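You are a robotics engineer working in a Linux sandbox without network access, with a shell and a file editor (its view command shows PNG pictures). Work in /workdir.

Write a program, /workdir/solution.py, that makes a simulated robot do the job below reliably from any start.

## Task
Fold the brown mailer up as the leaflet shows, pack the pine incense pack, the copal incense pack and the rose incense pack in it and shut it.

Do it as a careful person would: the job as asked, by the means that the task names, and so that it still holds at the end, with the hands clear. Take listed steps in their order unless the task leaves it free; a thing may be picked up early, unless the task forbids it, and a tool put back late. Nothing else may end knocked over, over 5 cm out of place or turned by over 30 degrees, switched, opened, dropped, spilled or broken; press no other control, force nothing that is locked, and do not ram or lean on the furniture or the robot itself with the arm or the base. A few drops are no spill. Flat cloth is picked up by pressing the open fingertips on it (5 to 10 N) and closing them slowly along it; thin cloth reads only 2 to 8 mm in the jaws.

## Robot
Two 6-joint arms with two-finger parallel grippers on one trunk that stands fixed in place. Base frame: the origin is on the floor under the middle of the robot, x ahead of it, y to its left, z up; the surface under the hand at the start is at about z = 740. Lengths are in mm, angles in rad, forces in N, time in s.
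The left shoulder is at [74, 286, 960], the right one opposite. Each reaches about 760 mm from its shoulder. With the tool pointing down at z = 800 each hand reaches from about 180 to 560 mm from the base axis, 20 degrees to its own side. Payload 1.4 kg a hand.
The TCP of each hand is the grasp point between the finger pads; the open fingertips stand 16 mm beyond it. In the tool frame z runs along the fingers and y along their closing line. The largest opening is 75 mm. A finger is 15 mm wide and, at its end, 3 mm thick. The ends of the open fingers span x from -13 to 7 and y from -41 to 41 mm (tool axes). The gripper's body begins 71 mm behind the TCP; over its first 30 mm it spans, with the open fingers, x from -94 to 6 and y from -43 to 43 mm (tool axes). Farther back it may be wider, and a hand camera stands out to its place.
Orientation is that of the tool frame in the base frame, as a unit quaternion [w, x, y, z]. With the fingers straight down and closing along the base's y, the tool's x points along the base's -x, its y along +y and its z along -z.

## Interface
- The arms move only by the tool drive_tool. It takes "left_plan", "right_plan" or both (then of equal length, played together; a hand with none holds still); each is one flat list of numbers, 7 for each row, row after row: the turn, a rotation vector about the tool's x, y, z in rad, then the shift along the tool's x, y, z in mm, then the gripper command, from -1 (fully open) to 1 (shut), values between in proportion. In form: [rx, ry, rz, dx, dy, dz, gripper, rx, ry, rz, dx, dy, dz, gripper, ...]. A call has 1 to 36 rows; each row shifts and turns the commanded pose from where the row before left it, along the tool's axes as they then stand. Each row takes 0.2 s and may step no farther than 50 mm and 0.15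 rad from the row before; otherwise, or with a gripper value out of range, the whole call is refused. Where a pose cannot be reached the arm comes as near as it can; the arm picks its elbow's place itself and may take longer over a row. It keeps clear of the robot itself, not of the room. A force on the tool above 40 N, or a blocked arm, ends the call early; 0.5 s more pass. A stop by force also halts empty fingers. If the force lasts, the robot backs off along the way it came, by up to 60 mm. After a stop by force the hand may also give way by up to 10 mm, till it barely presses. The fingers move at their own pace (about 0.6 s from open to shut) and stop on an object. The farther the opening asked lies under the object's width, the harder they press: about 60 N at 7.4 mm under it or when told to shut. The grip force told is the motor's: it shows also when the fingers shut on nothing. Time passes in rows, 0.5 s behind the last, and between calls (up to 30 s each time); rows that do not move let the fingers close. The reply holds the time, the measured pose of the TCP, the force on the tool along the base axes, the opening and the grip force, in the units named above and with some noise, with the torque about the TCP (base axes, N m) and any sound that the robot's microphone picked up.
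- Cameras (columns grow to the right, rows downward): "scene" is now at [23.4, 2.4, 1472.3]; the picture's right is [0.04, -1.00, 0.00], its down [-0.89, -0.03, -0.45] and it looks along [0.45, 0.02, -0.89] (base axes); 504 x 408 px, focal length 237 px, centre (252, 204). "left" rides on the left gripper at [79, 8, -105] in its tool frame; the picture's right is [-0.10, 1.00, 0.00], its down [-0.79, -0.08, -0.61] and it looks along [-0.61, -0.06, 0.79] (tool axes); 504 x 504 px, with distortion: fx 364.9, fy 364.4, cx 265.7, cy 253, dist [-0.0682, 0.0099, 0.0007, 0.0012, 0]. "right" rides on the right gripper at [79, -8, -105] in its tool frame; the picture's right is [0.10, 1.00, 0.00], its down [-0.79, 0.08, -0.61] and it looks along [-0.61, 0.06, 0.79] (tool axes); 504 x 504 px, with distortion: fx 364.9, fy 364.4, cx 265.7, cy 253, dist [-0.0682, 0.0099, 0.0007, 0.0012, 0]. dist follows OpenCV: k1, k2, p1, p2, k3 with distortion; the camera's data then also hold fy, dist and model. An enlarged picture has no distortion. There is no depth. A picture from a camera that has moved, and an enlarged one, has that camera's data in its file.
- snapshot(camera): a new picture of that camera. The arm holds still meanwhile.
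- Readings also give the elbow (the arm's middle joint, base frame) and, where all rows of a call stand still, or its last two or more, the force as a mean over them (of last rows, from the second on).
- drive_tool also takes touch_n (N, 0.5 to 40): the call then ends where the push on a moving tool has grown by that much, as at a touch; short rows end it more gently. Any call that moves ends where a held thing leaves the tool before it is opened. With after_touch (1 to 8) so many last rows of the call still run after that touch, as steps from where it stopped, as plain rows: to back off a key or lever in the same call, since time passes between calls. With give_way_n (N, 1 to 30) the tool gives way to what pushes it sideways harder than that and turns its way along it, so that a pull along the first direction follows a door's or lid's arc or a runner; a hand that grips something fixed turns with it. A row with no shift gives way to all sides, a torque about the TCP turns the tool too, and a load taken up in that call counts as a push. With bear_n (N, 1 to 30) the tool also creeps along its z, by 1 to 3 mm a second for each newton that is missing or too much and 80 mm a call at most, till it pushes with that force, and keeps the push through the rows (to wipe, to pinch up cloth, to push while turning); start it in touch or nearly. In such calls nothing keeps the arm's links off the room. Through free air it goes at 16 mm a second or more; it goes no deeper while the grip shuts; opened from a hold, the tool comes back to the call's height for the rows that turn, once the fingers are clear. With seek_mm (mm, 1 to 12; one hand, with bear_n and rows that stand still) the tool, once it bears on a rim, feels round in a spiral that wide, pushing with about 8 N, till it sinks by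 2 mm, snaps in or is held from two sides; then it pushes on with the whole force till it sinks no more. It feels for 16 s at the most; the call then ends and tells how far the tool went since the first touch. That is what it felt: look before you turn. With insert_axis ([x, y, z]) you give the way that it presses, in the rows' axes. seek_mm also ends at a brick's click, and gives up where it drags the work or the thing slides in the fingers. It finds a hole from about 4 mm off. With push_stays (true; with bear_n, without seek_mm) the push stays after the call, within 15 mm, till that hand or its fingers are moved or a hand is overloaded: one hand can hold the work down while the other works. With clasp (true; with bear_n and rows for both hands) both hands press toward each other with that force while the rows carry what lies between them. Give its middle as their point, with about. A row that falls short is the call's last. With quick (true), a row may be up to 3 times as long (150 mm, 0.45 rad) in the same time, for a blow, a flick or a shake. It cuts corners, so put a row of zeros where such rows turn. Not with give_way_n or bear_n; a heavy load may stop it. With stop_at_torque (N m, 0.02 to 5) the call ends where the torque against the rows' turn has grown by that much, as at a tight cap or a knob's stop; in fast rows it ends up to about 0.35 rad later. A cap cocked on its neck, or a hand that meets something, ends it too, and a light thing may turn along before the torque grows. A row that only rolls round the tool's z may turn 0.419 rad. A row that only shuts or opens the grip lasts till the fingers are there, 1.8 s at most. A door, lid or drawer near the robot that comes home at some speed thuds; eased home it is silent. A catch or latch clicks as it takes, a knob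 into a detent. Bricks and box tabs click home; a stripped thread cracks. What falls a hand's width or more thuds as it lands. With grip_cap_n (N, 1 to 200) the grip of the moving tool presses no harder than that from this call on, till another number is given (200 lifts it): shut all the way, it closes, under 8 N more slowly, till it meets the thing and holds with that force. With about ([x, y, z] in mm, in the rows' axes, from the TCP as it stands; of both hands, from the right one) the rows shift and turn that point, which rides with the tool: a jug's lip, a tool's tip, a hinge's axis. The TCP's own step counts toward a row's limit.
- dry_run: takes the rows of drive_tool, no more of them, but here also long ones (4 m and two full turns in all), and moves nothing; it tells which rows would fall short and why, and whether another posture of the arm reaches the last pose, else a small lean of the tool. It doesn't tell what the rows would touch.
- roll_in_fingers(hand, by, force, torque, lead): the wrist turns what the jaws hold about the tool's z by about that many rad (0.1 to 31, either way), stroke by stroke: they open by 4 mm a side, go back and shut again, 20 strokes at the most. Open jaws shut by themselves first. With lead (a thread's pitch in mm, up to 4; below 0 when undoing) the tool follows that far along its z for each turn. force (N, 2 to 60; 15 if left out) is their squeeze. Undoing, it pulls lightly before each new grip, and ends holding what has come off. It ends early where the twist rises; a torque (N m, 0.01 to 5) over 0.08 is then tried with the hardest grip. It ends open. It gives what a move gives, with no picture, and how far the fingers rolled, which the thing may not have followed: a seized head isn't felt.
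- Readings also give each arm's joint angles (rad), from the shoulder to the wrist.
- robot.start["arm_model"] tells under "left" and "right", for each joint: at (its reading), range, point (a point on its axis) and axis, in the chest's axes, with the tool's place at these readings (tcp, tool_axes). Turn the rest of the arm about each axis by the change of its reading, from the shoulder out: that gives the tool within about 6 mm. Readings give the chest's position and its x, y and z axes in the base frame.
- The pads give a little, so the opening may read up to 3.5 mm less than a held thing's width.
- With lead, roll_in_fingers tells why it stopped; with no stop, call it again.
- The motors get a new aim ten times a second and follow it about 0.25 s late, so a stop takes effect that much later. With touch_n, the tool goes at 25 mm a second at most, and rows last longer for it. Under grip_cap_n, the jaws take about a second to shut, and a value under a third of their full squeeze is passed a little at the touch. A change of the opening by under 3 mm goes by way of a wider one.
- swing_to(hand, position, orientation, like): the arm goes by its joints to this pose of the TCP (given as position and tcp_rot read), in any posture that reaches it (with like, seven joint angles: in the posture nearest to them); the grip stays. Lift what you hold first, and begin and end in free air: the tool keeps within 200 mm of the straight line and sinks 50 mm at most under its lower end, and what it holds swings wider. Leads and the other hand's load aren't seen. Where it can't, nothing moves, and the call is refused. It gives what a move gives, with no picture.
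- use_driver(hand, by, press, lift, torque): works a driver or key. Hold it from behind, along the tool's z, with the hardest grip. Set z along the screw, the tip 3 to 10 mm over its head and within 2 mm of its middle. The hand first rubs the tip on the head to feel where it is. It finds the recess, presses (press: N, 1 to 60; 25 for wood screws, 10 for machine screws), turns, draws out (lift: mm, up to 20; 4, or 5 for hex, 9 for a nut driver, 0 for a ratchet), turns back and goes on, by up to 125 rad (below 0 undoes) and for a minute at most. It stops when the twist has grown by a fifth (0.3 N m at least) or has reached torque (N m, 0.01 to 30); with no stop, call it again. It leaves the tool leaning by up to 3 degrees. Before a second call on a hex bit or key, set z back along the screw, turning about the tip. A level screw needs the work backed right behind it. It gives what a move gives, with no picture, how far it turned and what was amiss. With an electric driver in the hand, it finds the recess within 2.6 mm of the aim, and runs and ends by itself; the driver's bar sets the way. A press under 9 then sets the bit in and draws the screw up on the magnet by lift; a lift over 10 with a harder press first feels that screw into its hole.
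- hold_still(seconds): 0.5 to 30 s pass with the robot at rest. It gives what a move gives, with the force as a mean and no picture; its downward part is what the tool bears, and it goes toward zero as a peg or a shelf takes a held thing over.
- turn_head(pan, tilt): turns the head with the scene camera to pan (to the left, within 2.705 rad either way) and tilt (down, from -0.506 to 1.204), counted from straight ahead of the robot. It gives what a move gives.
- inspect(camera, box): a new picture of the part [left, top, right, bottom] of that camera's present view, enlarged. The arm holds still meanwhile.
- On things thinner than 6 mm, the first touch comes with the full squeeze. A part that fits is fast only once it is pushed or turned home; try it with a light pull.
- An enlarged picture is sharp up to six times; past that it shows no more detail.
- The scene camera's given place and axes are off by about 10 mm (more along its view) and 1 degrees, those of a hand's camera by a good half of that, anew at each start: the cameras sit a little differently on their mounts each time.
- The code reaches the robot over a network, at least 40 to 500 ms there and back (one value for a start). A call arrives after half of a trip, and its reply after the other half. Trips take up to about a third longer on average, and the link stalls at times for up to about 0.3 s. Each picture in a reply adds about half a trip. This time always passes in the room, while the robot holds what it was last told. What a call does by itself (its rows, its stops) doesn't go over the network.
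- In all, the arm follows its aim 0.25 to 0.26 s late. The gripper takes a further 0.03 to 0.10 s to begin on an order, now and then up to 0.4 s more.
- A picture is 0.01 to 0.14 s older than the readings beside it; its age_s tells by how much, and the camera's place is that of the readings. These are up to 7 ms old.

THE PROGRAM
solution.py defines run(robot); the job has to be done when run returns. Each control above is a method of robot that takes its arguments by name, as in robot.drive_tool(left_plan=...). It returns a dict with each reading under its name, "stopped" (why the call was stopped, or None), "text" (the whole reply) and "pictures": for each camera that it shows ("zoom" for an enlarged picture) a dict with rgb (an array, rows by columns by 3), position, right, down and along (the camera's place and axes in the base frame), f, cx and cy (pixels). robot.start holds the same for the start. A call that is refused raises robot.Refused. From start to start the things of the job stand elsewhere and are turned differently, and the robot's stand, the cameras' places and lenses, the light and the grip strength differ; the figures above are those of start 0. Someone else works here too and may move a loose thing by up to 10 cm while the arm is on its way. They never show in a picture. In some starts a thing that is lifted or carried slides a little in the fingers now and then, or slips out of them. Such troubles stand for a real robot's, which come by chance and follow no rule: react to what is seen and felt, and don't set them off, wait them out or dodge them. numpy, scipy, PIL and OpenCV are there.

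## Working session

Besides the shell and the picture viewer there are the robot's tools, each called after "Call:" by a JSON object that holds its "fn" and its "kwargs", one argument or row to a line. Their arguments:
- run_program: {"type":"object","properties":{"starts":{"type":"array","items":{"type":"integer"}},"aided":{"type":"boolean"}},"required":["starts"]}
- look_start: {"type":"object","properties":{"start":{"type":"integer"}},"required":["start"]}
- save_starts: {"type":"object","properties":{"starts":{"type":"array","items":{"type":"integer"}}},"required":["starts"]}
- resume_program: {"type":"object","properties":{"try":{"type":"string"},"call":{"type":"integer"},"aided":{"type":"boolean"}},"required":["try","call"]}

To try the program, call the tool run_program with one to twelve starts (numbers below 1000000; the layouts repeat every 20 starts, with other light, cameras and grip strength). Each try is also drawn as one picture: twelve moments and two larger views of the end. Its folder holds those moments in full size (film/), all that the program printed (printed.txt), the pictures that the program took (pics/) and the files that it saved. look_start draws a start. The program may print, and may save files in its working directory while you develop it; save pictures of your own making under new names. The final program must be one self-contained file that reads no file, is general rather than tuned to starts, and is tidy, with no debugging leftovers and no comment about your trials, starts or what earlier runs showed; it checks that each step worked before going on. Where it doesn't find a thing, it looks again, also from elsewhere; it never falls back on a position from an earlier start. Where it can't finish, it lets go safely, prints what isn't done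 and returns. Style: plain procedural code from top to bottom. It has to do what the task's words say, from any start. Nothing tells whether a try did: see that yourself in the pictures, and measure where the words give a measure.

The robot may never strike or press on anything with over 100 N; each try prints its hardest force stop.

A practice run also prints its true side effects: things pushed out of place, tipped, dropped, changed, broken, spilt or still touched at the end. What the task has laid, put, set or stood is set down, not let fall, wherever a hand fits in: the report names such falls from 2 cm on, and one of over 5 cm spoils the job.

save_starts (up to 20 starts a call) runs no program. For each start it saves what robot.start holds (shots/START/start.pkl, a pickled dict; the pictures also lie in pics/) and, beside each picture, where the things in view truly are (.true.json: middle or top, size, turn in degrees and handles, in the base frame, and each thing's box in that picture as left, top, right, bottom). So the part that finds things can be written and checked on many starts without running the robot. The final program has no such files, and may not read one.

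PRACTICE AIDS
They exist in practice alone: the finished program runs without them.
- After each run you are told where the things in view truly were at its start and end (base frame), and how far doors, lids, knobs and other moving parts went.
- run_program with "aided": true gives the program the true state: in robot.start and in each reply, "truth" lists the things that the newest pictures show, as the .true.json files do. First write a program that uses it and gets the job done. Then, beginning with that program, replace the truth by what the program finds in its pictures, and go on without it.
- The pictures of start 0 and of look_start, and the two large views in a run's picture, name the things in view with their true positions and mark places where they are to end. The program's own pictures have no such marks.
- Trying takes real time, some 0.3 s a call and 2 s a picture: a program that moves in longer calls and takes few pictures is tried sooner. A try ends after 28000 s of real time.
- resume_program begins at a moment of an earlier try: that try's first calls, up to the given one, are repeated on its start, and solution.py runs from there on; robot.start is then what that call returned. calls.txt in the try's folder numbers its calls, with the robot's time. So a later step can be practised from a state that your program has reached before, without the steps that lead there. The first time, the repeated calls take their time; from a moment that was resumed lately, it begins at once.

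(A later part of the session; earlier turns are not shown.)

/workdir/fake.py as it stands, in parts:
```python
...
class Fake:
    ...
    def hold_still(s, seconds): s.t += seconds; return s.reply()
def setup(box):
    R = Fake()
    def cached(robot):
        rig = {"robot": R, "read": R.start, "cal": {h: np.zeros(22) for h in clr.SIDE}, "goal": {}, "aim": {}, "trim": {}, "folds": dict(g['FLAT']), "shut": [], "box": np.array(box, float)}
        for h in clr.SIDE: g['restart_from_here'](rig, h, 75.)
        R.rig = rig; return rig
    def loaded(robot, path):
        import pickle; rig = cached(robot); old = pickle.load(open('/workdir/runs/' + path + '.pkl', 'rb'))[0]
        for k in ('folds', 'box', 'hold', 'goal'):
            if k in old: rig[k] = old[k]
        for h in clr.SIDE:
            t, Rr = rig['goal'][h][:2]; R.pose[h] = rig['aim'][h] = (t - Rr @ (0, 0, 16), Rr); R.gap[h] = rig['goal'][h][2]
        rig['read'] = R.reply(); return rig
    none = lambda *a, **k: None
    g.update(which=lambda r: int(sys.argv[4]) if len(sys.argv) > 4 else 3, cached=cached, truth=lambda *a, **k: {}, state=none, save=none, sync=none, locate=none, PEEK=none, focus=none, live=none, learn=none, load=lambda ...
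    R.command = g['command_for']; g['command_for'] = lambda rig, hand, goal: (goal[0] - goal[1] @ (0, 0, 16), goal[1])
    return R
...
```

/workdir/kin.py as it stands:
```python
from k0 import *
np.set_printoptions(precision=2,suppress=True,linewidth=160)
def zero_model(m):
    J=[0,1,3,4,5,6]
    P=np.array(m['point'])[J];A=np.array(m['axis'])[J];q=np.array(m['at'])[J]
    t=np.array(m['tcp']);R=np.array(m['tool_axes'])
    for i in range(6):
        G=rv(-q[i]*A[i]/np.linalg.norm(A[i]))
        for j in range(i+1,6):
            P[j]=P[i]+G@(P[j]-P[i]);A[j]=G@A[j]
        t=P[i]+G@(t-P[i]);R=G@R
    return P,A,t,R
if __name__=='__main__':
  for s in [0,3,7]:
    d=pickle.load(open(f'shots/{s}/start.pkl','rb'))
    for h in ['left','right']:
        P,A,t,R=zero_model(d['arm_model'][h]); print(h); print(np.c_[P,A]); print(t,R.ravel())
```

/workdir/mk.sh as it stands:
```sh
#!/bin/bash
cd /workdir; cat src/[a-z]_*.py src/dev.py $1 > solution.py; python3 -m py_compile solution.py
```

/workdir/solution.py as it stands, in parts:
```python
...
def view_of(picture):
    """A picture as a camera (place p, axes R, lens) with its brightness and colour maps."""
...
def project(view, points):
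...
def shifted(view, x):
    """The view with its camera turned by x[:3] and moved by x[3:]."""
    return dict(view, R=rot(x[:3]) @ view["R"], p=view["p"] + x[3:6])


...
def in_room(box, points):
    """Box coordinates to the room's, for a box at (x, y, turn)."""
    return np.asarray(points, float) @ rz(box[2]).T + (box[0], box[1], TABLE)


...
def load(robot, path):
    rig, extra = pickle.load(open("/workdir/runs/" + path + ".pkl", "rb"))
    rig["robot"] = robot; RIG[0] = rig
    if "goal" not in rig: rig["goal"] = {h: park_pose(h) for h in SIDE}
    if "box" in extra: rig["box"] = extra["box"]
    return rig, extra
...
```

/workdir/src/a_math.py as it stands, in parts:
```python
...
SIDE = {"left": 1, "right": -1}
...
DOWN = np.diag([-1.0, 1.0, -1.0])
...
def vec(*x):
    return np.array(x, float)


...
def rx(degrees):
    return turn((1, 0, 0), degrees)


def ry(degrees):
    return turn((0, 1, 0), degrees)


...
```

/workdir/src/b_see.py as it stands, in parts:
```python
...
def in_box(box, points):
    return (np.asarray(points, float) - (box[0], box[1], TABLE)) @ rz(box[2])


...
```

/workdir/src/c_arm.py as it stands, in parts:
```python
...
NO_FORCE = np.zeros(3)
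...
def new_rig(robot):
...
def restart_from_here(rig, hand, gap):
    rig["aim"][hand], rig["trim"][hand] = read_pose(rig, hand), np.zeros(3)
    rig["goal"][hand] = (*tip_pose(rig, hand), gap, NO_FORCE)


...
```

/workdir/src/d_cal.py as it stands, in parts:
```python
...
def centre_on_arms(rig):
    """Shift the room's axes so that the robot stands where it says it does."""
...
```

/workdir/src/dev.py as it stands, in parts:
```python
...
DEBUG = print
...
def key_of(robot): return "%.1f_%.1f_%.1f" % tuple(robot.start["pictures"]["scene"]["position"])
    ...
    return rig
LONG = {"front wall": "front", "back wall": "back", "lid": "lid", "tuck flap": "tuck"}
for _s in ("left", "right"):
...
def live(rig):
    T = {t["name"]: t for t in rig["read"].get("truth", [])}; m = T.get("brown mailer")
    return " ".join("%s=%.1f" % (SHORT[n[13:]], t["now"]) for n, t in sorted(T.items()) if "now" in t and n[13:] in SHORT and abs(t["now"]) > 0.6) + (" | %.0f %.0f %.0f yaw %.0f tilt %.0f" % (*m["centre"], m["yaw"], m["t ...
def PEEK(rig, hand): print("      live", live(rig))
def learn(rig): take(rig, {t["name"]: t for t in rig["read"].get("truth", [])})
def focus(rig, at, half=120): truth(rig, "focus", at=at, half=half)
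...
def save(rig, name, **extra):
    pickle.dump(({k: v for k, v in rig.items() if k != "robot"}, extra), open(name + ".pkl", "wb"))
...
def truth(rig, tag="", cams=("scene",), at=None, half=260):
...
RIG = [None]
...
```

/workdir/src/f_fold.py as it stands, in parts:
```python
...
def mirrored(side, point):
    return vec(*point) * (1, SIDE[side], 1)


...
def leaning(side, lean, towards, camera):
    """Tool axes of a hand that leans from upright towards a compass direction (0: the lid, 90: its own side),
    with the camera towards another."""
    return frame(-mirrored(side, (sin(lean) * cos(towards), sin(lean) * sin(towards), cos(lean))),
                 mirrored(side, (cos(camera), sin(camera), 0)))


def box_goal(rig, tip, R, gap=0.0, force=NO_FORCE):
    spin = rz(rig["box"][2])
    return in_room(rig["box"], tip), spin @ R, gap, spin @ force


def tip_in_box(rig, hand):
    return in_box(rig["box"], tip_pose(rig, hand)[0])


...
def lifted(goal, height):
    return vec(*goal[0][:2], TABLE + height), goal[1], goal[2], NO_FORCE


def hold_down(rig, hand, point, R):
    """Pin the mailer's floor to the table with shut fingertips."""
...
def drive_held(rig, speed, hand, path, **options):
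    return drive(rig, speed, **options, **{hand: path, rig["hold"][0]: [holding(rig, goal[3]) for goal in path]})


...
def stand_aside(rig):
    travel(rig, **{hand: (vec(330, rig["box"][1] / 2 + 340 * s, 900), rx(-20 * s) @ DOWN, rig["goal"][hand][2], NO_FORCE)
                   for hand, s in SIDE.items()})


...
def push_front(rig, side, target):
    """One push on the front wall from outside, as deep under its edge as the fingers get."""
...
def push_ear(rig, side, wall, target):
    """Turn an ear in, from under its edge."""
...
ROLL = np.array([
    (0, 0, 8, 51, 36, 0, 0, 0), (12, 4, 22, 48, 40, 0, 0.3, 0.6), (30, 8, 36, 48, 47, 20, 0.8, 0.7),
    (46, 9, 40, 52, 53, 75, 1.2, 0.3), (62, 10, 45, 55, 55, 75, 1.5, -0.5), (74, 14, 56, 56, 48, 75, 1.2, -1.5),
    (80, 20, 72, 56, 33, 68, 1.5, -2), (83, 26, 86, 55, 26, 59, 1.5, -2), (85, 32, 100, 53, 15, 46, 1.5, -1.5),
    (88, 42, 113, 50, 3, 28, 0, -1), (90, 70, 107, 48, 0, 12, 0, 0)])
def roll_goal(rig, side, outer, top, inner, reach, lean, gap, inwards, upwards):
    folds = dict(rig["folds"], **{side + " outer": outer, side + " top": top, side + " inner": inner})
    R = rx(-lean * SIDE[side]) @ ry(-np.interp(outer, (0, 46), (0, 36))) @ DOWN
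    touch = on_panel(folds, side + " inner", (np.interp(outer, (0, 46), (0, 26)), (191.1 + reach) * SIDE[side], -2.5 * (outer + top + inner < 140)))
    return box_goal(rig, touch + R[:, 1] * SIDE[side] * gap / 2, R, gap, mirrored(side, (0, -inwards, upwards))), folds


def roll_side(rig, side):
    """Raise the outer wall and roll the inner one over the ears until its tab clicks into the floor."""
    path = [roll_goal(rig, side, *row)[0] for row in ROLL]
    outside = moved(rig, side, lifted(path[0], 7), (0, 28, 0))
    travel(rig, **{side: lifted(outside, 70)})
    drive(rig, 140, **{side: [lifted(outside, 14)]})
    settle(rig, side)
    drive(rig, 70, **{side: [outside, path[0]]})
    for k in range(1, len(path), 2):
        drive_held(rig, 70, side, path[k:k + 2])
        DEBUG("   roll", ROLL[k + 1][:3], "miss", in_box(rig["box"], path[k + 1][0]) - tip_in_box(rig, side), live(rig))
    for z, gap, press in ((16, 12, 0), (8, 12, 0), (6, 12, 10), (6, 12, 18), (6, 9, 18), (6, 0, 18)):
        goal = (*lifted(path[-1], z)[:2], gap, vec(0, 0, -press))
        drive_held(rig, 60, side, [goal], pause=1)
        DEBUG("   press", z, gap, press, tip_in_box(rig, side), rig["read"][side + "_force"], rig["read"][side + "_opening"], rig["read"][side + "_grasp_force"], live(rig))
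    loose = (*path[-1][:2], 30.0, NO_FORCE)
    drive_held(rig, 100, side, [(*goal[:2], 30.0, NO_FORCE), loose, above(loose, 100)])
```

```bash
cd /workdir; cat ps.py; ls runs/00[2-9]*/pics | head -60; ls runs/038_start3; cat runs/038_start3/printed.txt | cut -c1-200
```

```text
"""random search for a pusher's attitude: goals(x) -> [(goal, folds)]"""
import numpy as np, fake, sys
from fake import g, check, cloud, panel_dist
globals().update({k:v for k,v in g.items() if not k.startswith('__') and k not in ('check',)})
def rig_at(box, **folds):
    return {'box':np.array(box,float),'cal':{h:np.zeros(22) for h in SIDE},'folds':dict(FLAT,**{k.replace('_',' '):v for k,v in folds.items()})}
def rate(rig, hand, items, avoid, other=None, low=0):
    o={'plate':99,'reach':99,'table':99,'avoid':99,'arms':99,'pack':99}; h=hand[0]
    for goal,folds in items:
        pose=(goal[0]-goal[1]@TIP,goal[1]); P={hand:pose}; gp={hand:goal[2]}
        if other: P[OTHER[hand]]=(other[0]-other[1]@TIP,other[1]); gp[OTHER[hand]]=other[2]
        c=check(P,gp); c2=check({hand:command_for(rig,hand,goal)},gp) if goal[3].any() else c
        o['plate']=min(o['plate'],c[h+'plate'][0]-8,c2[h+'plate'][0]-8); o['reach']=min(o['reach'],2*c[h+'reach'][0],2*c2[h+'reach'][0])
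        if other: o['arms']=min(o['arms'],c['arms'][0]-4)
        X,r,N=cloud(hand,*pose,goal[2]); Xb=in_box(rig['box'],X); far=np.array([n[:6]!='finger' or int(n[6:])>30 for n in N])
        o['table']=min(o['table'],(Xb[:,2]-r)[far].min()-4)
        o['pack']=min(o['pack'],np.maximum(Xb[:,2]-r-18,172-abs(Xb[:,1])-r).min())
        for name in avoid: o['avoid']=min(o['avoid'],(panel_dist(Xb,folds,name)-r).min())
    return o
def search(f, lo, hi, n=150, top=3, steps=70):
    rng=np.random.default_rng(0)
    def ev(x):
        o=f(x); return min(o.values()),x,o
    for b in sorted([ev(rng.uniform(lo,hi)) for _ in range(n)],key=lambda t:-t[0])[:top]:
        for i in range(steps):
            c=ev(np.clip(b[1]+rng.normal(0,1,len(lo))*(np.array(hi)-lo)*0.08*(1-i/(steps+10)),lo,hi))
            if c[0]>b[0]: b=c
        print('%.0f'%b[0],np.round(b[1]),{k:round(v) for k,v in b[2].items()})
runs/002_start1/pics:
000_left.json
000_left.png
000_right.json
000_right.png
000_scene.json
000_scene.png

runs/003_start3/pics:
000_left.json
000_left.png
000_right.json
000_right.png
000_scene.json
000_scene.png
002_scene.json
002_scene.png
003_zoom.json
003_zoom.png
004_zoom.json
004_zoom.png
005_zoom.json
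005_zoom.png
006_zoom.json
006_zoom.png
007_zoom.json
007_zoom.png
008_zoom.json
008_zoom.png

runs/004_start3/pics:
000_left.json
000_left.png
000_right.json
000_right.png
000_scene.json
000_scene.png
002_zoom.json
002_zoom.png
003_zoom.json
003_zoom.png
004_zoom.json
004_zoom.png
005_zoom.json
005_zoom.png
006_zoom.json
006_zoom.png
007_zoom.json
007_zoom.png
008_zoom.json
008_zoom.png
009_zoom.json
009_zoom.png
010_zoom.json
010_zoom.png
011_zoom.json
011_zoom.png
012_zoom.json
012_zoom.png
013_zoom.json
calls.txt
ears.pkl
film
film.png
pics
printed.txt
solution.py
true.pkl
focus |  | 362 -10 741 yaw -93 tilt 0
   pinch gaps [71.3, 70.7, 70.2, 65.1]
      live Ri=49.9 | 361 -11 742 yaw -92 tilt 0
strip 24s | Ri=20.4 Rt=-1.3 | 361 -11 742 yaw -92 tilt 0
   locate [-2.   0.7  0.2] 256 115
focus | Ri=20.4 Rt=-1.3 | 361 -11 742 yaw -92 tilt 0
   pinch gaps [64.8, 64.8, 64.8, 64.8]
      live F=41.3 Ri=20.4 Rt=-1.2 | 358 -11 741 yaw -93 tilt 0
liftF 48s | Ri=20.4 Rt=-1.2 | 358 -11 742 yaw -93 tilt 0
   locate [-0.5 -0.3 -0.1] 258 122
focus | F=14.2 | 358 -11 741 yaw -93 tilt 0
   push front short -16.8 miss [-15.9   0.4  -5.6] [-5.0, -0.8, -1.0] [ 9.7 -0.3 -0.2]
      live F=85.8 Rt=-1.2 | 358 -11 741 yaw -93 tilt 0
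      live F=41.4 | 358 -11 741 yaw -93 tilt 0
pushF | F=41.4 | 358 -11 741 yaw -93 tilt 0
   push right front ear short -2.4 miss [16.6  1.3  5. ] [0.9, -2.5, 0.8] [-3.6  6.1 -4.4]
      live F=31.3 Rfe=117.0 Ri=20.4 Rt=-1.1 | 358 -11 741 yaw -93 tilt 0
earF | F=34.2 Rfe=58.4 Ri=20.4 Rt=-1.1 | 358 -11 741 yaw -93 tilt 0
   roll [30. 36.] miss [ 0.  -3.8 -2. ] [2.0, -2.7, -1.1] 20.0
      live F=34.2 Rfe=58.3 Ri=16.4 Rt=-1.7 | 358 -11 741 yaw -93 tilt 0
   roll [60. 56.] miss [ 4.2 -5.1 -2.5] [0.3, -1.1, 0.0] 75.1
      live F=34.2 Rfe=58.3 Ri=16.4 Rt=-1.7 | 358 -11 741 yaw -93 tilt 0
   roll [88. 90.] miss [ 7.  -6.   2.1] [0.4, -1.5, -0.7] 52.9
      live F=34.2 Rfe=58.3 Ri=16.4 Rt=-1.7 | 358 -11 741 yaw -93 tilt 0
   roll [ 92. 140.] miss [8.4 2.4 8. ] [0.2, 0.8, -1.2] 32.7
      live F=34.2 Rfe=58.3 Ri=16.4 Rt=-1.7 | 358 -11 741 yaw -93 tilt 0
   roll [ 90. 180.] miss [10.6  7.3 10.2] [-2.8, -2.3, 2.4] 10.0
      live F=34.2 Rfe=58.3 Ri=16.4 Rt=-1.6 | 358 -11 741 yaw -93 tilt 0
   squeezed 0.0
      live F=34.2 Rfe=58.3 Ri=16.4 Rt=-1.6 | 358 -11 741 yaw -93 tilt 0
side | F=34.2 Rfe=58.3 Ri=16.4 Rt=-1.6 | 358 -11 741 yaw -93 tilt 0
   push front short -46.5 miss [-46.7  -3.2 -20. ] [-10.0, -4.5, 5.0] [12.5 -0.4 -6.2]
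      live F=28.8 Rfe=58.2 Rt=-1.6 | 358 -11 741 yaw -93 tilt 0
      live F=28.8 Rfe=58.2 | 358 -11 741 yaw -93 tilt 0
end | Ri=16.4 Rt=-1.6 | 358 -11 742 yaw -93 tilt 0
```

```bash
cd /workdir; python3 mont.py 4 0.45 runs/003_start3/pics/00[3-8]_zoom.png runs/004_start3/pics/00[2-3]_zoom.png; cat mont.py; sed -n 95,117p runs/036_start3/calls.txt | cut -c1-120
```

```text
import sys,glob
from PIL import Image, ImageDraw
def mont(files,out,cols=3,scale=1.0,label=True):
    ims=[Image.open(x).convert('RGB') for x in files]
    w=int(max(m.width for m in ims)*scale);h=int(max(m.height for m in ims)*scale)
    rows=(len(ims)+cols-1)//cols
    W=Image.new('RGB',(w*cols,h*rows))
    for i,m in enumerate(ims):
        m=m.resize((int(m.width*scale),int(m.height*scale)),Image.LANCZOS)
        if label:
            d=ImageDraw.Draw(m); t=files[i].split('/')[-1][:-4]; d.rectangle([0,0,6*len(t)+4,12],fill=(0,0,0)); d.text((2,0),t,fill=(255,255,0))
        W.paste(m,((i%cols)*w,(i//cols)*h))
    W.save(out)
if __name__=='__main__':
    cols=int(sys.argv[1]);sc=float(sys.argv[2])
    mont(sys.argv[3:],'/workdir/pics/a.png',cols,sc)
95 160.3 s drive_tool
96 160.4 s inspect
97 162.1 s drive_tool
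98 163.3 s drive_tool
99 163.3 s inspect
100 165.4 s drive_tool
101 168.6 s drive_tool
102 168.7 s inspect
103 168.9 s inspect
104 172.0 s drive_tool
105 173.4 s drive_tool
106 174.2 s drive_tool
107 176.2 s drive_tool
108 178.0 s drive_tool
109 179.4 s drive_tool
110 182.6 s drive_tool
111 182.6 s inspect
112 184.1 s drive_tool
113 185.1 s drive_tool
114 185.2 s inspect
115 187.1 s drive_tool
116 187.9 s drive_tool
117 188.0 s inspect
```

View /workdir/pics/a.png

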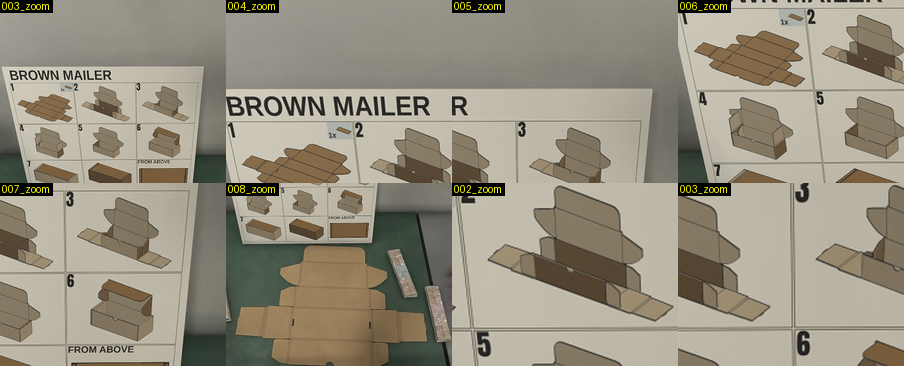

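```bash
cd /workdir; grep -n "^ROLL" -A 36 runs/041_start3/solution.py | cut -c1-190; tail -14 fake.py; python3 - <<'E'
import pickle
T=pickle.load(open('runs/036_start3/true.pkl','rb'))
for t in T: print(t[0],t[1],{k:v for k,v in t[2].items() if abs(v)>.6})
E
```

```text
1021:ROLL = np.array([
1022-    (0, 0, 8, 51, 36, 0, 0, 0), (12, 4, 22, 48, 40, 0, 0.3, 0.6), (30, 8, 36, 48, 47, 20, 0.8, 0.7),
1023-    (46, 9, 40, 52, 53, 75, 1.2, 0.3), (62, 10, 45, 55, 55, 75, 1.5, -0.5), (74, 14, 56, 56, 48, 75, 1.5, -2),
1024-    (80, 20, 72, 56, 33, 68, 1.2, -3.5), (83, 26, 86, 55, 26, 59, 1, -4.5), (85, 32, 100, 53, 15, 46, 0.5, -4.5),
1025-    (88, 42, 113, 50, 3, 28, 0, -3), (90, 60, 112, 48, 0, 16, 0, -2), (90, 80, 100, 48, 0, 10, 0, -2)])
1026-
1027-
1028-def roll_goal(rig, side, outer, top, inner, reach, lean, gap, inwards, upwards):
1029-    folds = dict(rig["folds"], **{side + " outer": outer, side + " top": top, side + " inner": inner})
1030-    R = rx(-lean * SIDE[side]) @ ry(-18 * (outer > 20)) @ DOWN
1031-    touch = on_panel(folds, side + " inner", (-6, (191.1 + reach) * SIDE[side], -2.5 * (outer + top + inner < 140)))
1032-    return box_goal(rig, touch + R[:, 1] * SIDE[side] * gap / 2, R, gap, mirrored(side, (0, -inwards, upwards))), folds
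1033-
1034-
1035-def roll_side(rig, side):
1036-    """Raise the outer wall and roll the inner one over the ears until its tab clicks into the floor."""
1037-    path = [roll_goal(rig, side, *row)[0] for row in ROLL]
1038-    outside = moved(rig, side, lifted(path[0], 7), (0, 28, 0))
1039-    travel(rig, **{side: lifted(outside, 70)})
1040-    drive(rig, 140, **{side: [lifted(outside, 14)]})
1041-    settle(rig, side)
1042-    drive(rig, 70, **{side: [outside, path[0]]})
1043-    for k in range(1, len(path)):
1044-        drive_held(rig, 60, side, path[k:k + 1])
1045-        DEBUG("   roll", ROLL[k][:3], "miss", in_box(rig["box"], path[k][0]) - tip_in_box(rig, side), rig["read"][side + "_force"], rig["read"][side + "_opening"], live(rig))
1046-    drive_held(rig, 60, side, [(*path[-1][:2], 0.0, path[-1][3])], pause=3)
1047-    DEBUG("   squeezed", rig["read"][side + "_opening"], live(rig)); truth(rig, at=(-30, -100, 20), half=130)
1048-    drive_held(rig, 60, side, [(*path[-1][:2], 0.0, vec(0, 0, -18))], pause=1)
1049-    DEBUG("   pressed", rig["read"][side + "_opening"], live(rig))
1050-    loose = (*path[-1][:2], 30.0, NO_FORCE)
1051-    drive_held(rig, 100, side, [loose, loose, above(loose, 100)])
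1052-
1053-import pickle, os
1054-from PIL import Image
1055-np.set_printoptions(precision=1, suppress=True, linewidth=200)
1056-DEBUG = print
1057-START = {}
    R.command = g['command_for']; g['command_for'] = lambda rig, hand, goal: (goal[0] - goal[1] @ (0, 0, 16), goal[1])
    return R
def watch(R):
    pg, rg, dh, dr = g['push_goal'], g['roll_goal'], g['drive_held'], g['drive']; seen = []
    def push_goal(rig, folds, *a, **k):
        r = pg(rig, folds, *a, **k); seen.append((r[0], {n: max(v, rig['folds'][n]) for n, v in folds.items()})); return r
    def roll_goal(*a, **k):
        r = rg(*a, **k); seen.append((r[0][0], r[1])); return r
    def drive_held(rig, speed, hand, path, **k):
        R.known = [x for x in seen if any(x[0] is p[0] for p in path)]; r = dh(rig, speed, hand, path, **k); R.known = []; return r
    g.update(push_goal=push_goal, roll_goal=roll_goal, drive_held=drive_held)
if __name__ == '__main__':
    R = setup([float(a) for a in sys.argv[1:4]] or (365, 0, 0)); watch(R)
    G['main'](R); print('fake ok, %.0f s, %d calls' % (R.t, R.n))
strip [370.75760991  -9.32442767  -2.05138795] {'right top': -0.9, 'right inner': 22.2}
liftB [369.15639065  -9.25864692  -1.99693293] {'back': 23.6, 'left outer': 0.7, 'right inner': 22.1}
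lidup [369.15639065  -9.25864692  -1.99693293] {'back': 41.1, 'lid': 0.9, 'left outer': 0.7, 'right wing': 1.2, 'right inner': 22.1}
pushB [369.15639065  -9.25864692  -1.99693293] {'back': 62.3, 'right back ear': 1.3, 'right wing': -19.1, 'right inner': 22.0}
B [369.15639065  -9.25864692  -1.99693293] {'back': 62.3, 'right back ear': 1.3, 'right wing': -19.1, 'right inner': 22.0}
liftF [371.16236524  -9.27211181  -1.05609169] {'front': 14.400000000000002, 'back': 62.3, 'right back ear': 1.3, 'right wing': -19.1, 'right inner': 22.0}
pushF [367.98807619  -9.63356596  -1.27004889] {'front': 43.5, 'back': 58.2, 'right back ear': 1.3, 'right wing': -19.1, 'right inner': 22.0}
pushF [367.98807619  -9.63356596  -1.27004889] {'front': 61.8, 'back': 58.2, 'right back ear': 1.2, 'right wing': -19.1, 'right inner': 22.0}
F [367.98807619  -9.63356596  -1.27004889] {'front': 61.8, 'back': 58.2, 'right back ear': 1.2, 'right wing': -19.1, 'right inner': 21.9}
earB [368.09683762  -9.76196454  -1.2258023 ] {'front': 61.7, 'back': 62.0, 'lid': -1.1, 'right back ear': 6.5, 'right wing': -20.3, 'right inner': 21.9}
abort [368.09683762  -9.76196454  -1.2258023 ] {'front': 61.6, 'back': 62.0, 'lid': -1.1, 'right back ear': 6.5, 'right wing': -20.3, 'right inner': 21.9}
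```

```bash
cd /workdir; python3 - <<'E'
import re
s=open('src/dev.py').read()
s=s.replace('''LONG = {"front wall"''','''def resumed(robot, start, box, **folds):
    rig = new_rig(type("S", (), {"start": dict(robot.start, pictures=pickle.load(open("/workdir/shots/%d/start.pkl" % start, "rb"))["pictures"])}))
    key = key_of(rig["robot"]); rig["robot"] = robot; rig["read"] = robot.hold_still(seconds=0.5)
    old, _ = pickle.load(open("/workdir/state/cal_" + key + ".pkl", "rb"))
    for k in ("cal", "scene", "box"): rig[k] = old[k]
    centre_on_arms(rig); RIG[0] = rig; rig["box"] = vec(*box); rig["folds"].update({k.replace("_", " "): v for k, v in folds.items()})
    for h in SIDE: restart_from_here(rig, h, rig["read"][h + "_opening"])
    return rig
LONG = {"front wall"''',1)
s=s.replace('''rig = new_rig(type("S", (), {"start": dict(robot.start, pictures=pickle.load(open("/workdir/shots/%d/start.pkl" % start, "rb"))["pictures"])}))''','''rig = new_rig(type("S", (), {"start": pickle.load(open("/workdir/shots/%d/start.pkl" % start, "rb"))}))''')
open('src/dev.py','w').write(s)
s=open('src/f_fold.py').read()
s=s.replace("R = rx(-lean * SIDE[side]) @ ry(-np.interp(outer, (0, 46), (0, 36))) @ DOWN","R = rx(-lean * SIDE[side]) @ ry(-np.interp(outer, (0, 46), (0, 18))) @ DOWN")
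s=s.replace("(np.interp(outer, (0, 46), (0, 26)), (191.1","(-3, (191.1")
s=s.replace("(80, 20, 72, 56, 33, 68, 1.5, -2), (83, 26, 86, 55, 26, 59, 1.5, -2), (85, 32, 100, 53, 15, 46, 1.5, -1.5),","(80, 20, 72, 56, 33, 68, 1.3, -2.8), (83, 26, 86, 55, 26, 59, 1.3, -3.2), (85, 32, 100, 53, 15, 46, 1, -3),")
a=s.index("    for z, gap, press in ((16, 12, 0)"); b=s.index("    loose = (*path[-1][:2], 30.0")
s=s[:a]+'''    for z, gap, press in ((24, 10, 0), (24, 8.5, 0), (24, 0, 0), (24, 0, 10), (24, 0, 20)):
        goal = (*lifted(path[-1], z)[:2], gap, vec(0, 0, -press))
        drive_held(rig, 60, side, [goal], pause=2)
        DEBUG("   press", z, gap, press, tip_in_box(rig, side), rig["read"][side + "_force"], rig["read"][side + "_opening"], rig["read"][side + "_grasp_force"], live(rig))
    truth(rig, "held", at=(0, -100, 20), half=130)
'''+s[b:]
open('src/f_fold.py','w').write(s)
s=open('fake.py').read()
s=s.replace("    none = lambda","""    def resumed(robot, start, box, **folds):
        rig = cached(robot); rig['box'] = np.array(box, float); rig['folds'].update({k.replace('_', ' '): v for k, v in folds.items()}); return rig
    g.update(resumed=resumed)
    none = lambda""")
open('fake.py','w').write(s)
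E
cat > e.py <<'E'
def main(robot):
    rig = resumed(robot, 3, (369.2, -9.5, -1.5), front=61.8, back=58.2, right_wing=-19, right_inner=22)
    stand_aside(rig); focus(rig, (10, -130, 20), 130)
    hold_down(rig, "left", (0, 35), leaning("left", 28, 95, 95))
    push_ear(rig, "right", "back", 95); PEEK(rig, 0); learn(rig)
    push_ear(rig, "right", "front", 95); PEEK(rig, 0); learn(rig); save(rig, "ears"); truth(rig, "ears", at=(10, -120, 20), half=130)
    roll_side(rig, "right"); truth(rig, "side", at=(0, -100, 20), half=130)
    save(rig, "side")
E
./mk.sh e.py; python3 fake.py 369 -9 -1.5
```

```text
  ?? roll_side:1044 main:1169 | rpanel 0 finger45/right outer @3/4
  ?? roll_side:1052 main:1169 | rpanel -1 finger45/right outer @0/8
fake ok, 54 s, 34 calls
```

Call:
{"fn": "resume_program", "kwargs": {
  "try": "036_start3",
  "call": 103,
  "aided": true
}}

```text
start 3: the program ran to its end; ended at 223 s after 39 calls; force stops 0; side effects: order mailer is still touched; picture: runs/043_start3/film.png
truly, at the start (base frame, mm): brown mailer middle [362.0, -10.0, 741.0], turned -93.0 degrees; pine incense pack middle [450.0, 313.0, 748.0], turned -72.0 degrees; brown mailer inside top [366.0, -10.0, 743.0], turned -93.0 degrees; copal incense pack middle [530.0, -226.0, 748.0], turned -79.0 degrees; rose incense pack middle [392.0, -311.0, 748.0], turned -89.0 degrees; brown mailer right inner wall middle [352.0, -236.0, 741.0], turned to -0.0 degrees (shut 90.0, open 0.0); brown mailer right wall top middle [353.0, -198.0, 741.0], turned to -0.0 degrees (shut 90.0, open 0.0); brown mailer right outer wall middle [355.0, -159.0, 741.0], turned to -0.0 degrees (shut 90.0, open 0.0); brown mailer right back ear middle [437.0, -145.0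, 741.0], turned to 0.0 degrees (shut 90.0, open 0.0); brown mailer right front ear middle [275.0, -137.0, 741.0], turned to -0.0 degrees (shut 90.0, open 0.0); brown mailer right lid wing middle [519.0, -145.0, 741.0], turned to 0.0 degrees (shut 90.0, open 0.0); mould wall middle [377.0, -455.0, 763.0], turned -90.0 degrees; blue t-shirt middle [489.0, 640.0, 742.0], its own corners (two of the hem, then the upper outer ends) [[229.0, 822.0, 742.0], [229.0, 458.0, 743.0], [616.0, 365.0, 743.0], [616.0, 915.0, 743.0]], the middle of its top edge [713.0, 640.0, 742.0], 100% lying open; mould wall middle [346.0, -455.0, 763.0], turned -90.0 degrees; mould wall middle [408.0, -455.0, 763.0], turned -90.0 degrees; mould wall middle [315.0, -455.0, 763.0], turned -90.0 degrees
truly, at the end (base frame, mm): brown mailer middle [361.0, -12.0, 741.0], turned -92.0 degrees; pine incense pack middle [450.0, 313.0, 748.0], turned -72.0 degrees; brown mailer inside top [365.0, -12.0, 743.0], turned -92.0 degrees; copal incense pack middle [530.0, -226.0, 748.0], turned -79.0 degrees; rose incense pack middle [392.0, -311.0, 748.0], turned -89.0 degrees; brown mailer right inner wall middle [357.0, -145.0, 816.0], turned to 73.7 degrees (shut 90.0, open 0.0); brown mailer right front ear middle [303.0, -131.0, 779.0], turned to 56.7 degrees (shut 90.0, open 0.0); brown mailer front wall middle [292.0, -10.0, 769.0], turned to 51.4 degrees (shut 90.0, open 0.0); brown mailer right wall top middle [356.0, -175.0, 797.0], turned to 31.3 degrees (shut 90.0, open 0.0); brown mailer back wall middle [431.0, -14.0, 769.0], turned to 51.4 degrees (shut 90.0, open 0.0); brown mailer right outer wall middle [357.0, -150.0, 767.0], turned to 46.6 degrees (shut 90.0, open 0.0); brown mailer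 left outer wall middle [366.0, 137.0, 742.0], turned to 0.1 degrees (shut 90.0, open 0.0); brown mailer left front ear middle [297.0, 121.0, 768.0], turned to 0.2 degrees (shut 90.0, open 0.0); brown mailer lid middle [481.0, -15.0, 833.0], turned to 0.5 degrees (shut 90.0, open 0.0); brown mailer right lid wing middle [483.0, -142.0, 827.0], turned to -19.1 degrees (shut 90.0, open 0.0); brown mailer left lid wing middle [484.0, 112.0, 832.0], turned to 0.0 degrees (shut 90.0, open 0.0)
truly, parts that move: brown mailer right inner wall turns from 90 (shut) to 0 (open) degrees: -0 at the start, -0 to 132.6 on the way, 73.7 at the end; brown mailer right wall top turns from 90 (shut) to 0 (open) degrees: -0 at the start, -1 to 57.7 on the way, 31.3 at the end; brown mailer right outer wall turns from 90 (shut) to 0 (open) degrees: -0 at the start, -0.2 to 90.1 on the way, 46.6 at the end; brown mailer right back ear turns from 90 (shut) to 0 (open) degrees: 0 at the start, -2.4 to 105.3 on the way, 56.7 at the end; brown mailer right front ear turns from 90 (shut) to 0 (open) degrees: -0 at the start, -1 to 103.6 on the way, 56.7 at the end; brown mailer right lid wing turns from 90 (shut) to 0 (open) degrees: 0 at the start, -42.6 to 10.5 on the way, -19.1 at the end; brown mailer left inner wall turns from 90 (shut) to 0 (open) degrees: -0 at the start, -0.1 to -0 on the way, -0.1 at the end; brown mailer left wall top turns from 90 (shut) to 0 (open) degrees: -0 at the start, -0.1 to -0 on the way, -0.1 at the end
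focus | Ri=21.9 | 361 -12 741 yaw -92 tilt 0
   push right back ear short -4.4 miss [ 2.3 -4.4  1.3] [0.9, -2.8, -1.1] [ 0.5  4.7 -0.2]
      live B=63.7 F=61.8 Rbe=105.3 Ri=21.9 Rw=-19.1 | 361 -12 741 yaw -92 tilt 0
      live B=61.2 F=61.8 Rbe=51.8 Ri=21.9 Rw=-19.1 | 361 -12 741 yaw -92 tilt 0
   push right front ear short -2.7 miss [ 2.4 -2.9 -0.7] [-5.1, -1.4, 1.0] [-0.2  4.8 -0.2]
      live B=61.2 F=58.5 Rbe=51.8 Rfe=103.6 Ri=21.9 | 361 -12 741 yaw -92 tilt 0
      live B=61.2 F=58.0 Rfe=51.3 Ri=21.9 | 361 -12 741 yaw -92 tilt 0
ears | B=61.2 F=58.0 Rfe=51.3 Ri=21.9 | 361 -12 741 yaw -92 tilt 0
   roll [30.  8. 36.] miss [-2.1  2.1  1.6] B=61.2 F=58.0 Rbe=51.8 Rfe=51.3 Ri=39.7 Ro=27.9 Rt=8.8 | 361 -12 741 yaw -92 tilt 0
   roll [62. 10. 45.] miss [-1.   0.4  2. ] B=52.0 F=53.0 Rbe=69.7 Rfe=70.0 Ri=45.3 Rw=-19.1 Ro=62.0 Rt=10.8 | 361 -12 741 yaw -92 tilt 0
   roll [80. 20. 72.] miss [1.3 1.6 3.8] B=51.6 F=52.9 Rbe=83.0 Rfe=83.1 Ri=82.9 Rw=-19.1 Ro=80.7 Rt=13.8 | 361 -12 741 yaw -92 tilt 0
   roll [ 85.  32. 100.] miss [1.4 4.  1.7] B=51.5 F=52.8 Rbe=83.0 Rfe=83.2 Ri=125.4 Rw=-19.1 Ro=80.8 Rt=9.9 | 361 -12 741 yaw -92 tilt 0
   roll [ 90.  70. 107.] miss [ 1.1  0.9 -6. ] B=51.5 F=51.9 Rbe=89.5 Rfe=89.5 Ri=132.6 Rw=-19.1 Ro=90.1 Rt=39.6 | 361 -12 741 yaw -92 tilt 0
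   press 24 10 0 [  -3.7 -110.9   32.5] [-2.5, -1.8, 5.2] 11.1 5.4 B=51.5 F=51.9 Rbe=89.5 Rfe=89.5 Ri=126.3 Rw=-19.1 Ro=90.0 Rt=49.2 | 361 -12 741 yaw -92 tilt 0
   press 24 8.5 0 [  -3.8 -111.5   31.8] [-1.8, -1.4, 5.1] 9.7 6.7 B=51.5 F=51.9 Rbe=89.5 Rfe=89.5 Ri=122.9 Ro=90.0 Rt=55.1 | 361 -12 741 yaw -92 tilt 0
   press 24 0 0 [  -3.6 -112.6   31.5] [-2.4, -0.9, 6.5] 8.1 44.9 B=51.5 F=51.9 Rbe=89.5 Rfe=89.5 Ri=123.3 Ro=90.1 Rt=56.2 | 361 -12 741 yaw -92 tilt 0
   press 24 0 10 [  -3.8 -113.6   31. ] [-2.0, -0.8, 15.6] 8.1 44.5 B=51.5 F=51.9 Rbe=89.5 Rfe=89.5 Ri=122.6 Ro=90.1 Rt=56.9 | 361 -12 741 yaw -92 tilt 0
   press 24 0 20 [  -4.4 -114.5   30.3] [-2.0, -1.3, 23.7] 8.1 44.4 B=51.5 F=51.9 Rbe=89.5 Rfe=89.5 Ri=121.9 Ro=90.1 Rt=57.7 | 361 -12 741 yaw -92 tilt 0
held | B=51.5 F=51.9 Rbe=89.5 Rfe=89.5 Ri=121.9 Ro=90.1 Rt=57.7 | 361 -12 741 yaw -92 tilt 0
side | B=51.4 F=51.4 Rbe=56.7 Rfe=56.7 Ri=73.8 Ro=46.6 Rt=31.3 | 361 -12 741 yaw -92 tilt 0
```

```bash
cd /workdir; ls runs/043_start3/pics runs/043_start3/film; tail -42 runs/043_start3/calls.txt | tr '\n' ';'; python3 mont.py 3 0.9 $(ls runs/043_start3/pics/*zoom.png | tail -3)
```

```text
runs/043_start3/film:
00_0s.png
01_19s.png
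02_30s.png
03_50s.png
04_71s.png
05_85s.png
06_109s.png
07_123s.png
08_146s.png
09_174s.png
10_196s.png
11_223s.png

runs/043_start3/pics:
127_zoom.json
127_zoom.png
130_zoom.json
130_zoom.png
152_zoom.json
152_zoom.png
169_zoom.json
169_zoom.png
171_zoom.json
171_zoom.png
101 168.6 s drive_tool;102 168.7 s inspect;103 168.9 s inspect;104 170.0 s hold_still;105 171.2 s drive_tool;106 171.3 s inspect;107 174.4 s drive_tool;108 175.8 s drive_tool;109 176.6 s drive_tool;110 178.6 s drive_tool;111 180.4 s drive_tool;112 181.6 s drive_tool;113 182.4 s drive_tool;114 183.4 s drive_tool;115 185.9 s drive_tool;116 187.1 s drive_tool;117 188.5 s drive_tool;118 190.3 s drive_tool;119 191.5 s drive_tool;120 192.3 s drive_tool;121 193.3 s drive_tool;122 195.9 s drive_tool;123 197.2 s drive_tool;124 198.4 s drive_tool;125 198.5 s inspect;126 199.7 s drive_tool;127 200.7 s drive_tool;128 201.5 s drive_tool;129 202.9 s drive_tool;130 205.2 s drive_tool;131 207.2 s drive_tool;132 209.5 s drive_tool;133 210.9 s drive_tool;134 212.3 s drive_tool;135 214.1 s drive_tool;136 216.0 s drive_tool;137 217.4 s drive_tool;138 219.1 s drive_tool;139 220.7 s drive_tool;140 220.8 s inspect;141 223.1 s drive_tool;142 223.2 s inspect;
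```

View /workdir/pics/a.png

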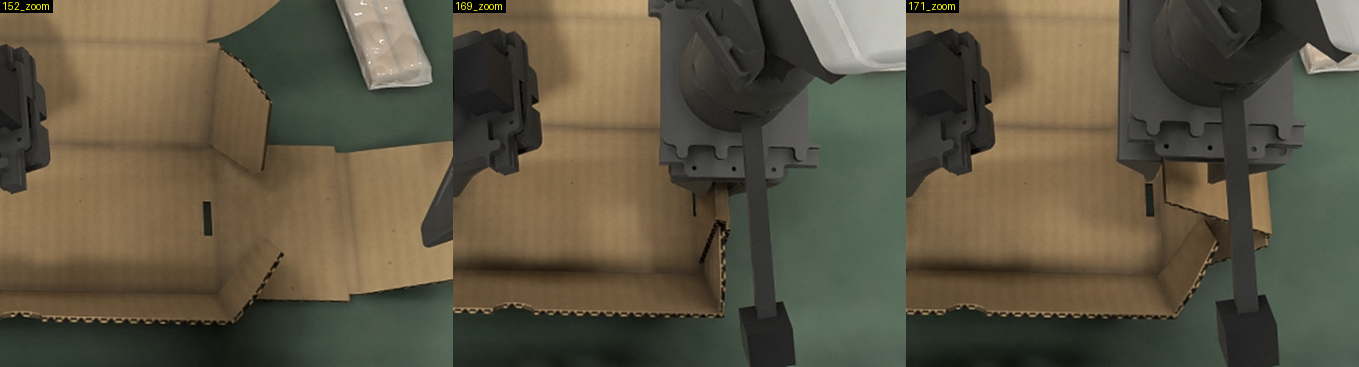

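```bash
cd /workdir; cat rect.py | head -30; cat > t.py <<'E'
import runpy, json, pickle, numpy as np, cv2
from PIL import Image
g = runpy.run_path('solution.py'); globals().update(g)
rig,_=pickle.load(open('runs/043_start3/ears.pkl','rb'))
def pic(path):
    d=json.load(open(path+'.json')); d['rgb']=np.array(Image.open(path+'.png').convert('RGB')); return d
ims=[]
for n in ('152','169'):
    v=shifted(view_of(pic('runs/043_start3/pics/%s_zoom'%n)),rig['scene'])
    us=np.arange(60,-60,-0.2); vs=np.arange(-70,-200 if n=='152' else -135,-0.2)
    P=np.stack(np.broadcast_arrays(us[:,None],vs[None],3.0),-1)
    px=project(v,in_room(rig['box'],P)).astype(np.float32)
    im=cv2.remap(v['rgb'],px[...,0],px[...,1],cv2.INTER_CUBIC)
    im=np.clip(im.astype(float)*1.5,0,255).astype(np.uint8)
    for x in (100,106.6,113.3,184.4,191.1):
        c=int((x-70)/0.2); cv2.line(im,(c,0),(c,40),(255,0,0),1); cv2.line(im,(c,560),(c,600),(255,0,0),1)
    ims.append(im)
Image.fromarray(np.hstack(ims)).save('pics/a.png')
E
python3 t.py
```

```text
from kin import *
import cv2,json,glob
from PIL import Image
def loadpic(f):
    c=json.load(open(f[:-4]+'.json')); c={k:(np.array(v) if isinstance(v,list) else v) for k,v in c.items()}
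    c['rgb']=np.array(Image.open(f).convert('RGB')); return c
def proj(c,P):
    d=P-c['position']; z=d@c['along']; x=d@c['right']/z; y=d@c['down']/z
    if 'dist' in c:
        k1,k2,p1,p2,_=c['dist']; r=x*x+y*y; k=1+k1*r+k2*r*r
        x,y=x*k+2*p1*x*y+p2*(r+2*x*x), y*k+p1*(r+2*y*y)+2*p2*x*y
    return np.stack([c['cx']+c['f']*x,c['cy']+c.get('fy',c['f'])*y],-1)
if __name__=='__main__':
    S=3
    u=np.arange(300,-140,-1/S);v=np.arange(285,-285,-1/S)
    U,V=np.meshgrid(u,v,indexing='ij')
    P=np.stack([U,V,U*0],-1)@Rz(-3).T+[362,-10,743]
    out=np.zeros(U.shape+(3,),np.uint8)
    for f in sorted(glob.glob('runs/004_start3/pics/*zoom.png'))[9:]:
        c=loadpic(f); q=proj(c,P).astype(np.float32)
        ok=(q[...,0]>2)&(q[...,0]<501)&(q[...,1]>2)&(q[...,1]<405)
        out[ok]=cv2.remap(c['rgb'],q[...,0],q[...,1],cv2.INTER_CUBIC)[ok]
    Image.fromarray(out).save('pics/rect.png')
    a=out.astype(float); g=np.log((a[...,0]+4)/(a[...,1]+4))
    m=(cv2.GaussianBlur(g,(0,0),1)>0.08).astype(np.uint8)
    n,l=cv2.connectedComponents(m); m=(l==l[900,855]).astype(np.uint8)
    cs,_=cv2.findContours(m,cv2.RETR_CCOMP,cv2.CHAIN_APPROX_NONE)
    for c in cs:
        if len(c)<50: continue
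        p=cv2.approxPolyDP(c,2.0,True)[:,0]
```

View /workdir/pics/a.png

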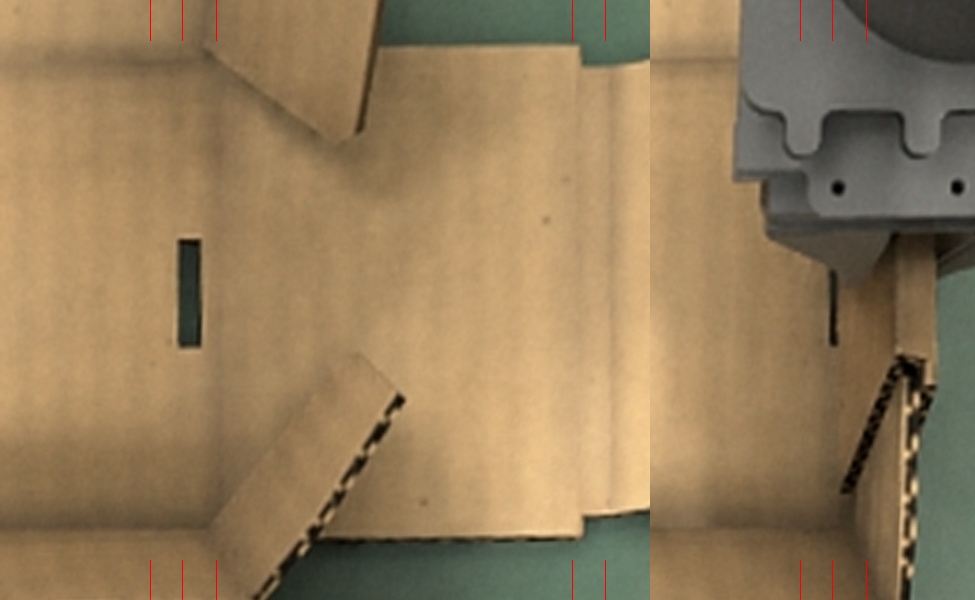

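```bash
cd /workdir; python3 - <<'E'
from PIL import Image
im=Image.open('pics/rect.png'); S=3
def crop(u0,u1,v0,v1): return im.crop((int((285-v0)*S),int((300-u0)*S),int((285-v1)*S),int((300-u1)*S)))
a=crop(60,-60,-170,-280); b=crop(60,-60,280,170)
W=Image.new('RGB',(a.width*2,a.height)); W.paste(b,(0,0)); W.paste(a,(a.width,0)); W=W.resize((W.width*3//2,W.height*3//2),Image.LANCZOS); W.save('pics/a.png')
E
python3 -c "
import json
d=json.load(open('/workdir/shots/0/pics/000_scene.true.json'))
print([k for k in d])"
```

```text
['time_s', 'things']
```

View /workdir/pics/a.png

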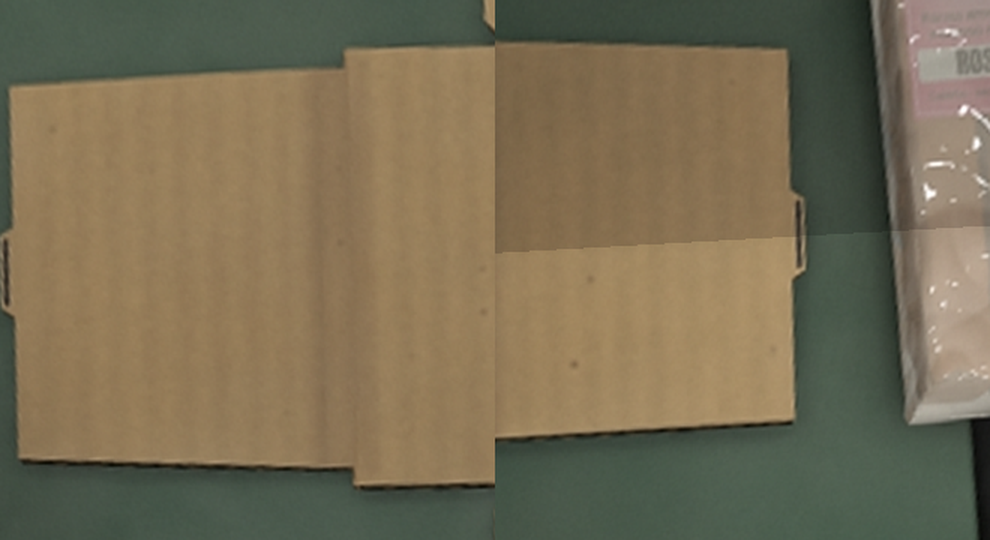

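```bash
cd /workdir; python3 - <<'E'
s=open('src/f_fold.py').read()
s=s.replace("R = rx(-lean * SIDE[side]) @ ry(-np.interp(outer, (0, 46), (0, 18))) @ DOWN","R = rx(-lean * SIDE[side]) @ DOWN")
s=s.replace("(-3, (191.1","(-27, (191.1")
a=s.index("    for z, gap, press in ((24, 10, 0)"); b=s.index("    loose = (*path[-1][:2], 30.0")
s=s[:a]+'''    for z, tilt, press in ((26, 17, 0), (12, 17, 5), (7, 17, 12), (7, 17, 20), (7, 17, 28), (7, 21, 28)):
        goal = box_goal(rig, mirrored(side, (-28, 110, z)), ry(tilt) @ DOWN, 8.8, vec(0, 0, -press))
        drive_held(rig, 60, side, [goal], pause=2)
        DEBUG("   press", z, tilt, press, tip_in_box(rig, side), rig["read"][side + "_force"], rig["read"][side + "_opening"], rig["read"][side + "_grasp_force"], live(rig))
    truth(rig, "held", at=(0, -100, 20), half=130)
'''+s[b:]
s=s.replace('''    for k in range(1, len(path), 2):
        drive_held(rig, 70, side, path[k:k + 2])
        DEBUG("   roll", ROLL[k + 1][:3], "miss", in_box(rig["box"], path[k + 1][0]) - tip_in_box(rig, side), live(rig))
''','''    drive_held(rig, 70, side, path[1:])
    DEBUG("   roll miss", in_box(rig["box"], path[-1][0]) - tip_in_box(rig, side), live(rig))
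''')
s=s.replace("loose = (*path[-1][:2], 30.0, NO_FORCE)","loose = (*lifted(goal, 20)[:2], 30.0, NO_FORCE)")
open('src/f_fold.py','w').write(s)
E
cat > e.py <<'E'
def main(robot):
    rig = resumed(robot, 3, (369.2, -9.5, -1.5), front=61.8, back=58.2, right_wing=-19, right_inner=22)
    stand_aside(rig); focus(rig, (10, -130, 20), 130)
    hold_down(rig, "left", (0, 35), leaning("left", 28, 95, 95))
    push_ear(rig, "right", "back", 105); learn(rig)
    push_ear(rig, "right", "front", 105); learn(rig); save(rig, "ears")
    roll_side(rig, "right"); truth(rig, "side", at=(0, -100, 20), half=130); learn(rig)
    save(rig, "side")
    if rig["folds"]["right outer"] > 80:
        push_front(rig, "right", 93); PEEK(rig, 0); truth(rig, "pushed", at=(0, -100, 20), half=130)
E
./mk.sh e.py; python3 fake.py 369 -9 -1.5
```

```text
  ?? roll_side:1043 main:1168 | rpanel 0 finger45/right outer @28/29
  ?? roll_side:1047 main:1168 | rpanel -22 j5/tuck @3/6
  ?? roll_side:1047 main:1168 | rpanel -30 j5/tuck @2/5
  ?? roll_side:1047 main:1168 | rpanel -32 j5/tuck @2/5
  ?? roll_side:1047 main:1168 | rpanel -32 j5/tuck @0/4
  ?? roll_side:1047 main:1168 | rpanel -32 j5/tuck @0/4
  ?? roll_side:1047 main:1168 | rpanel -38 j5/tuck @0/3
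  ?? roll_side:1051 main:1168 | rreach 5 J4 @10/11; rpanel -40 j5/tuck @5/11
fake ok, 55 s, 31 calls
```

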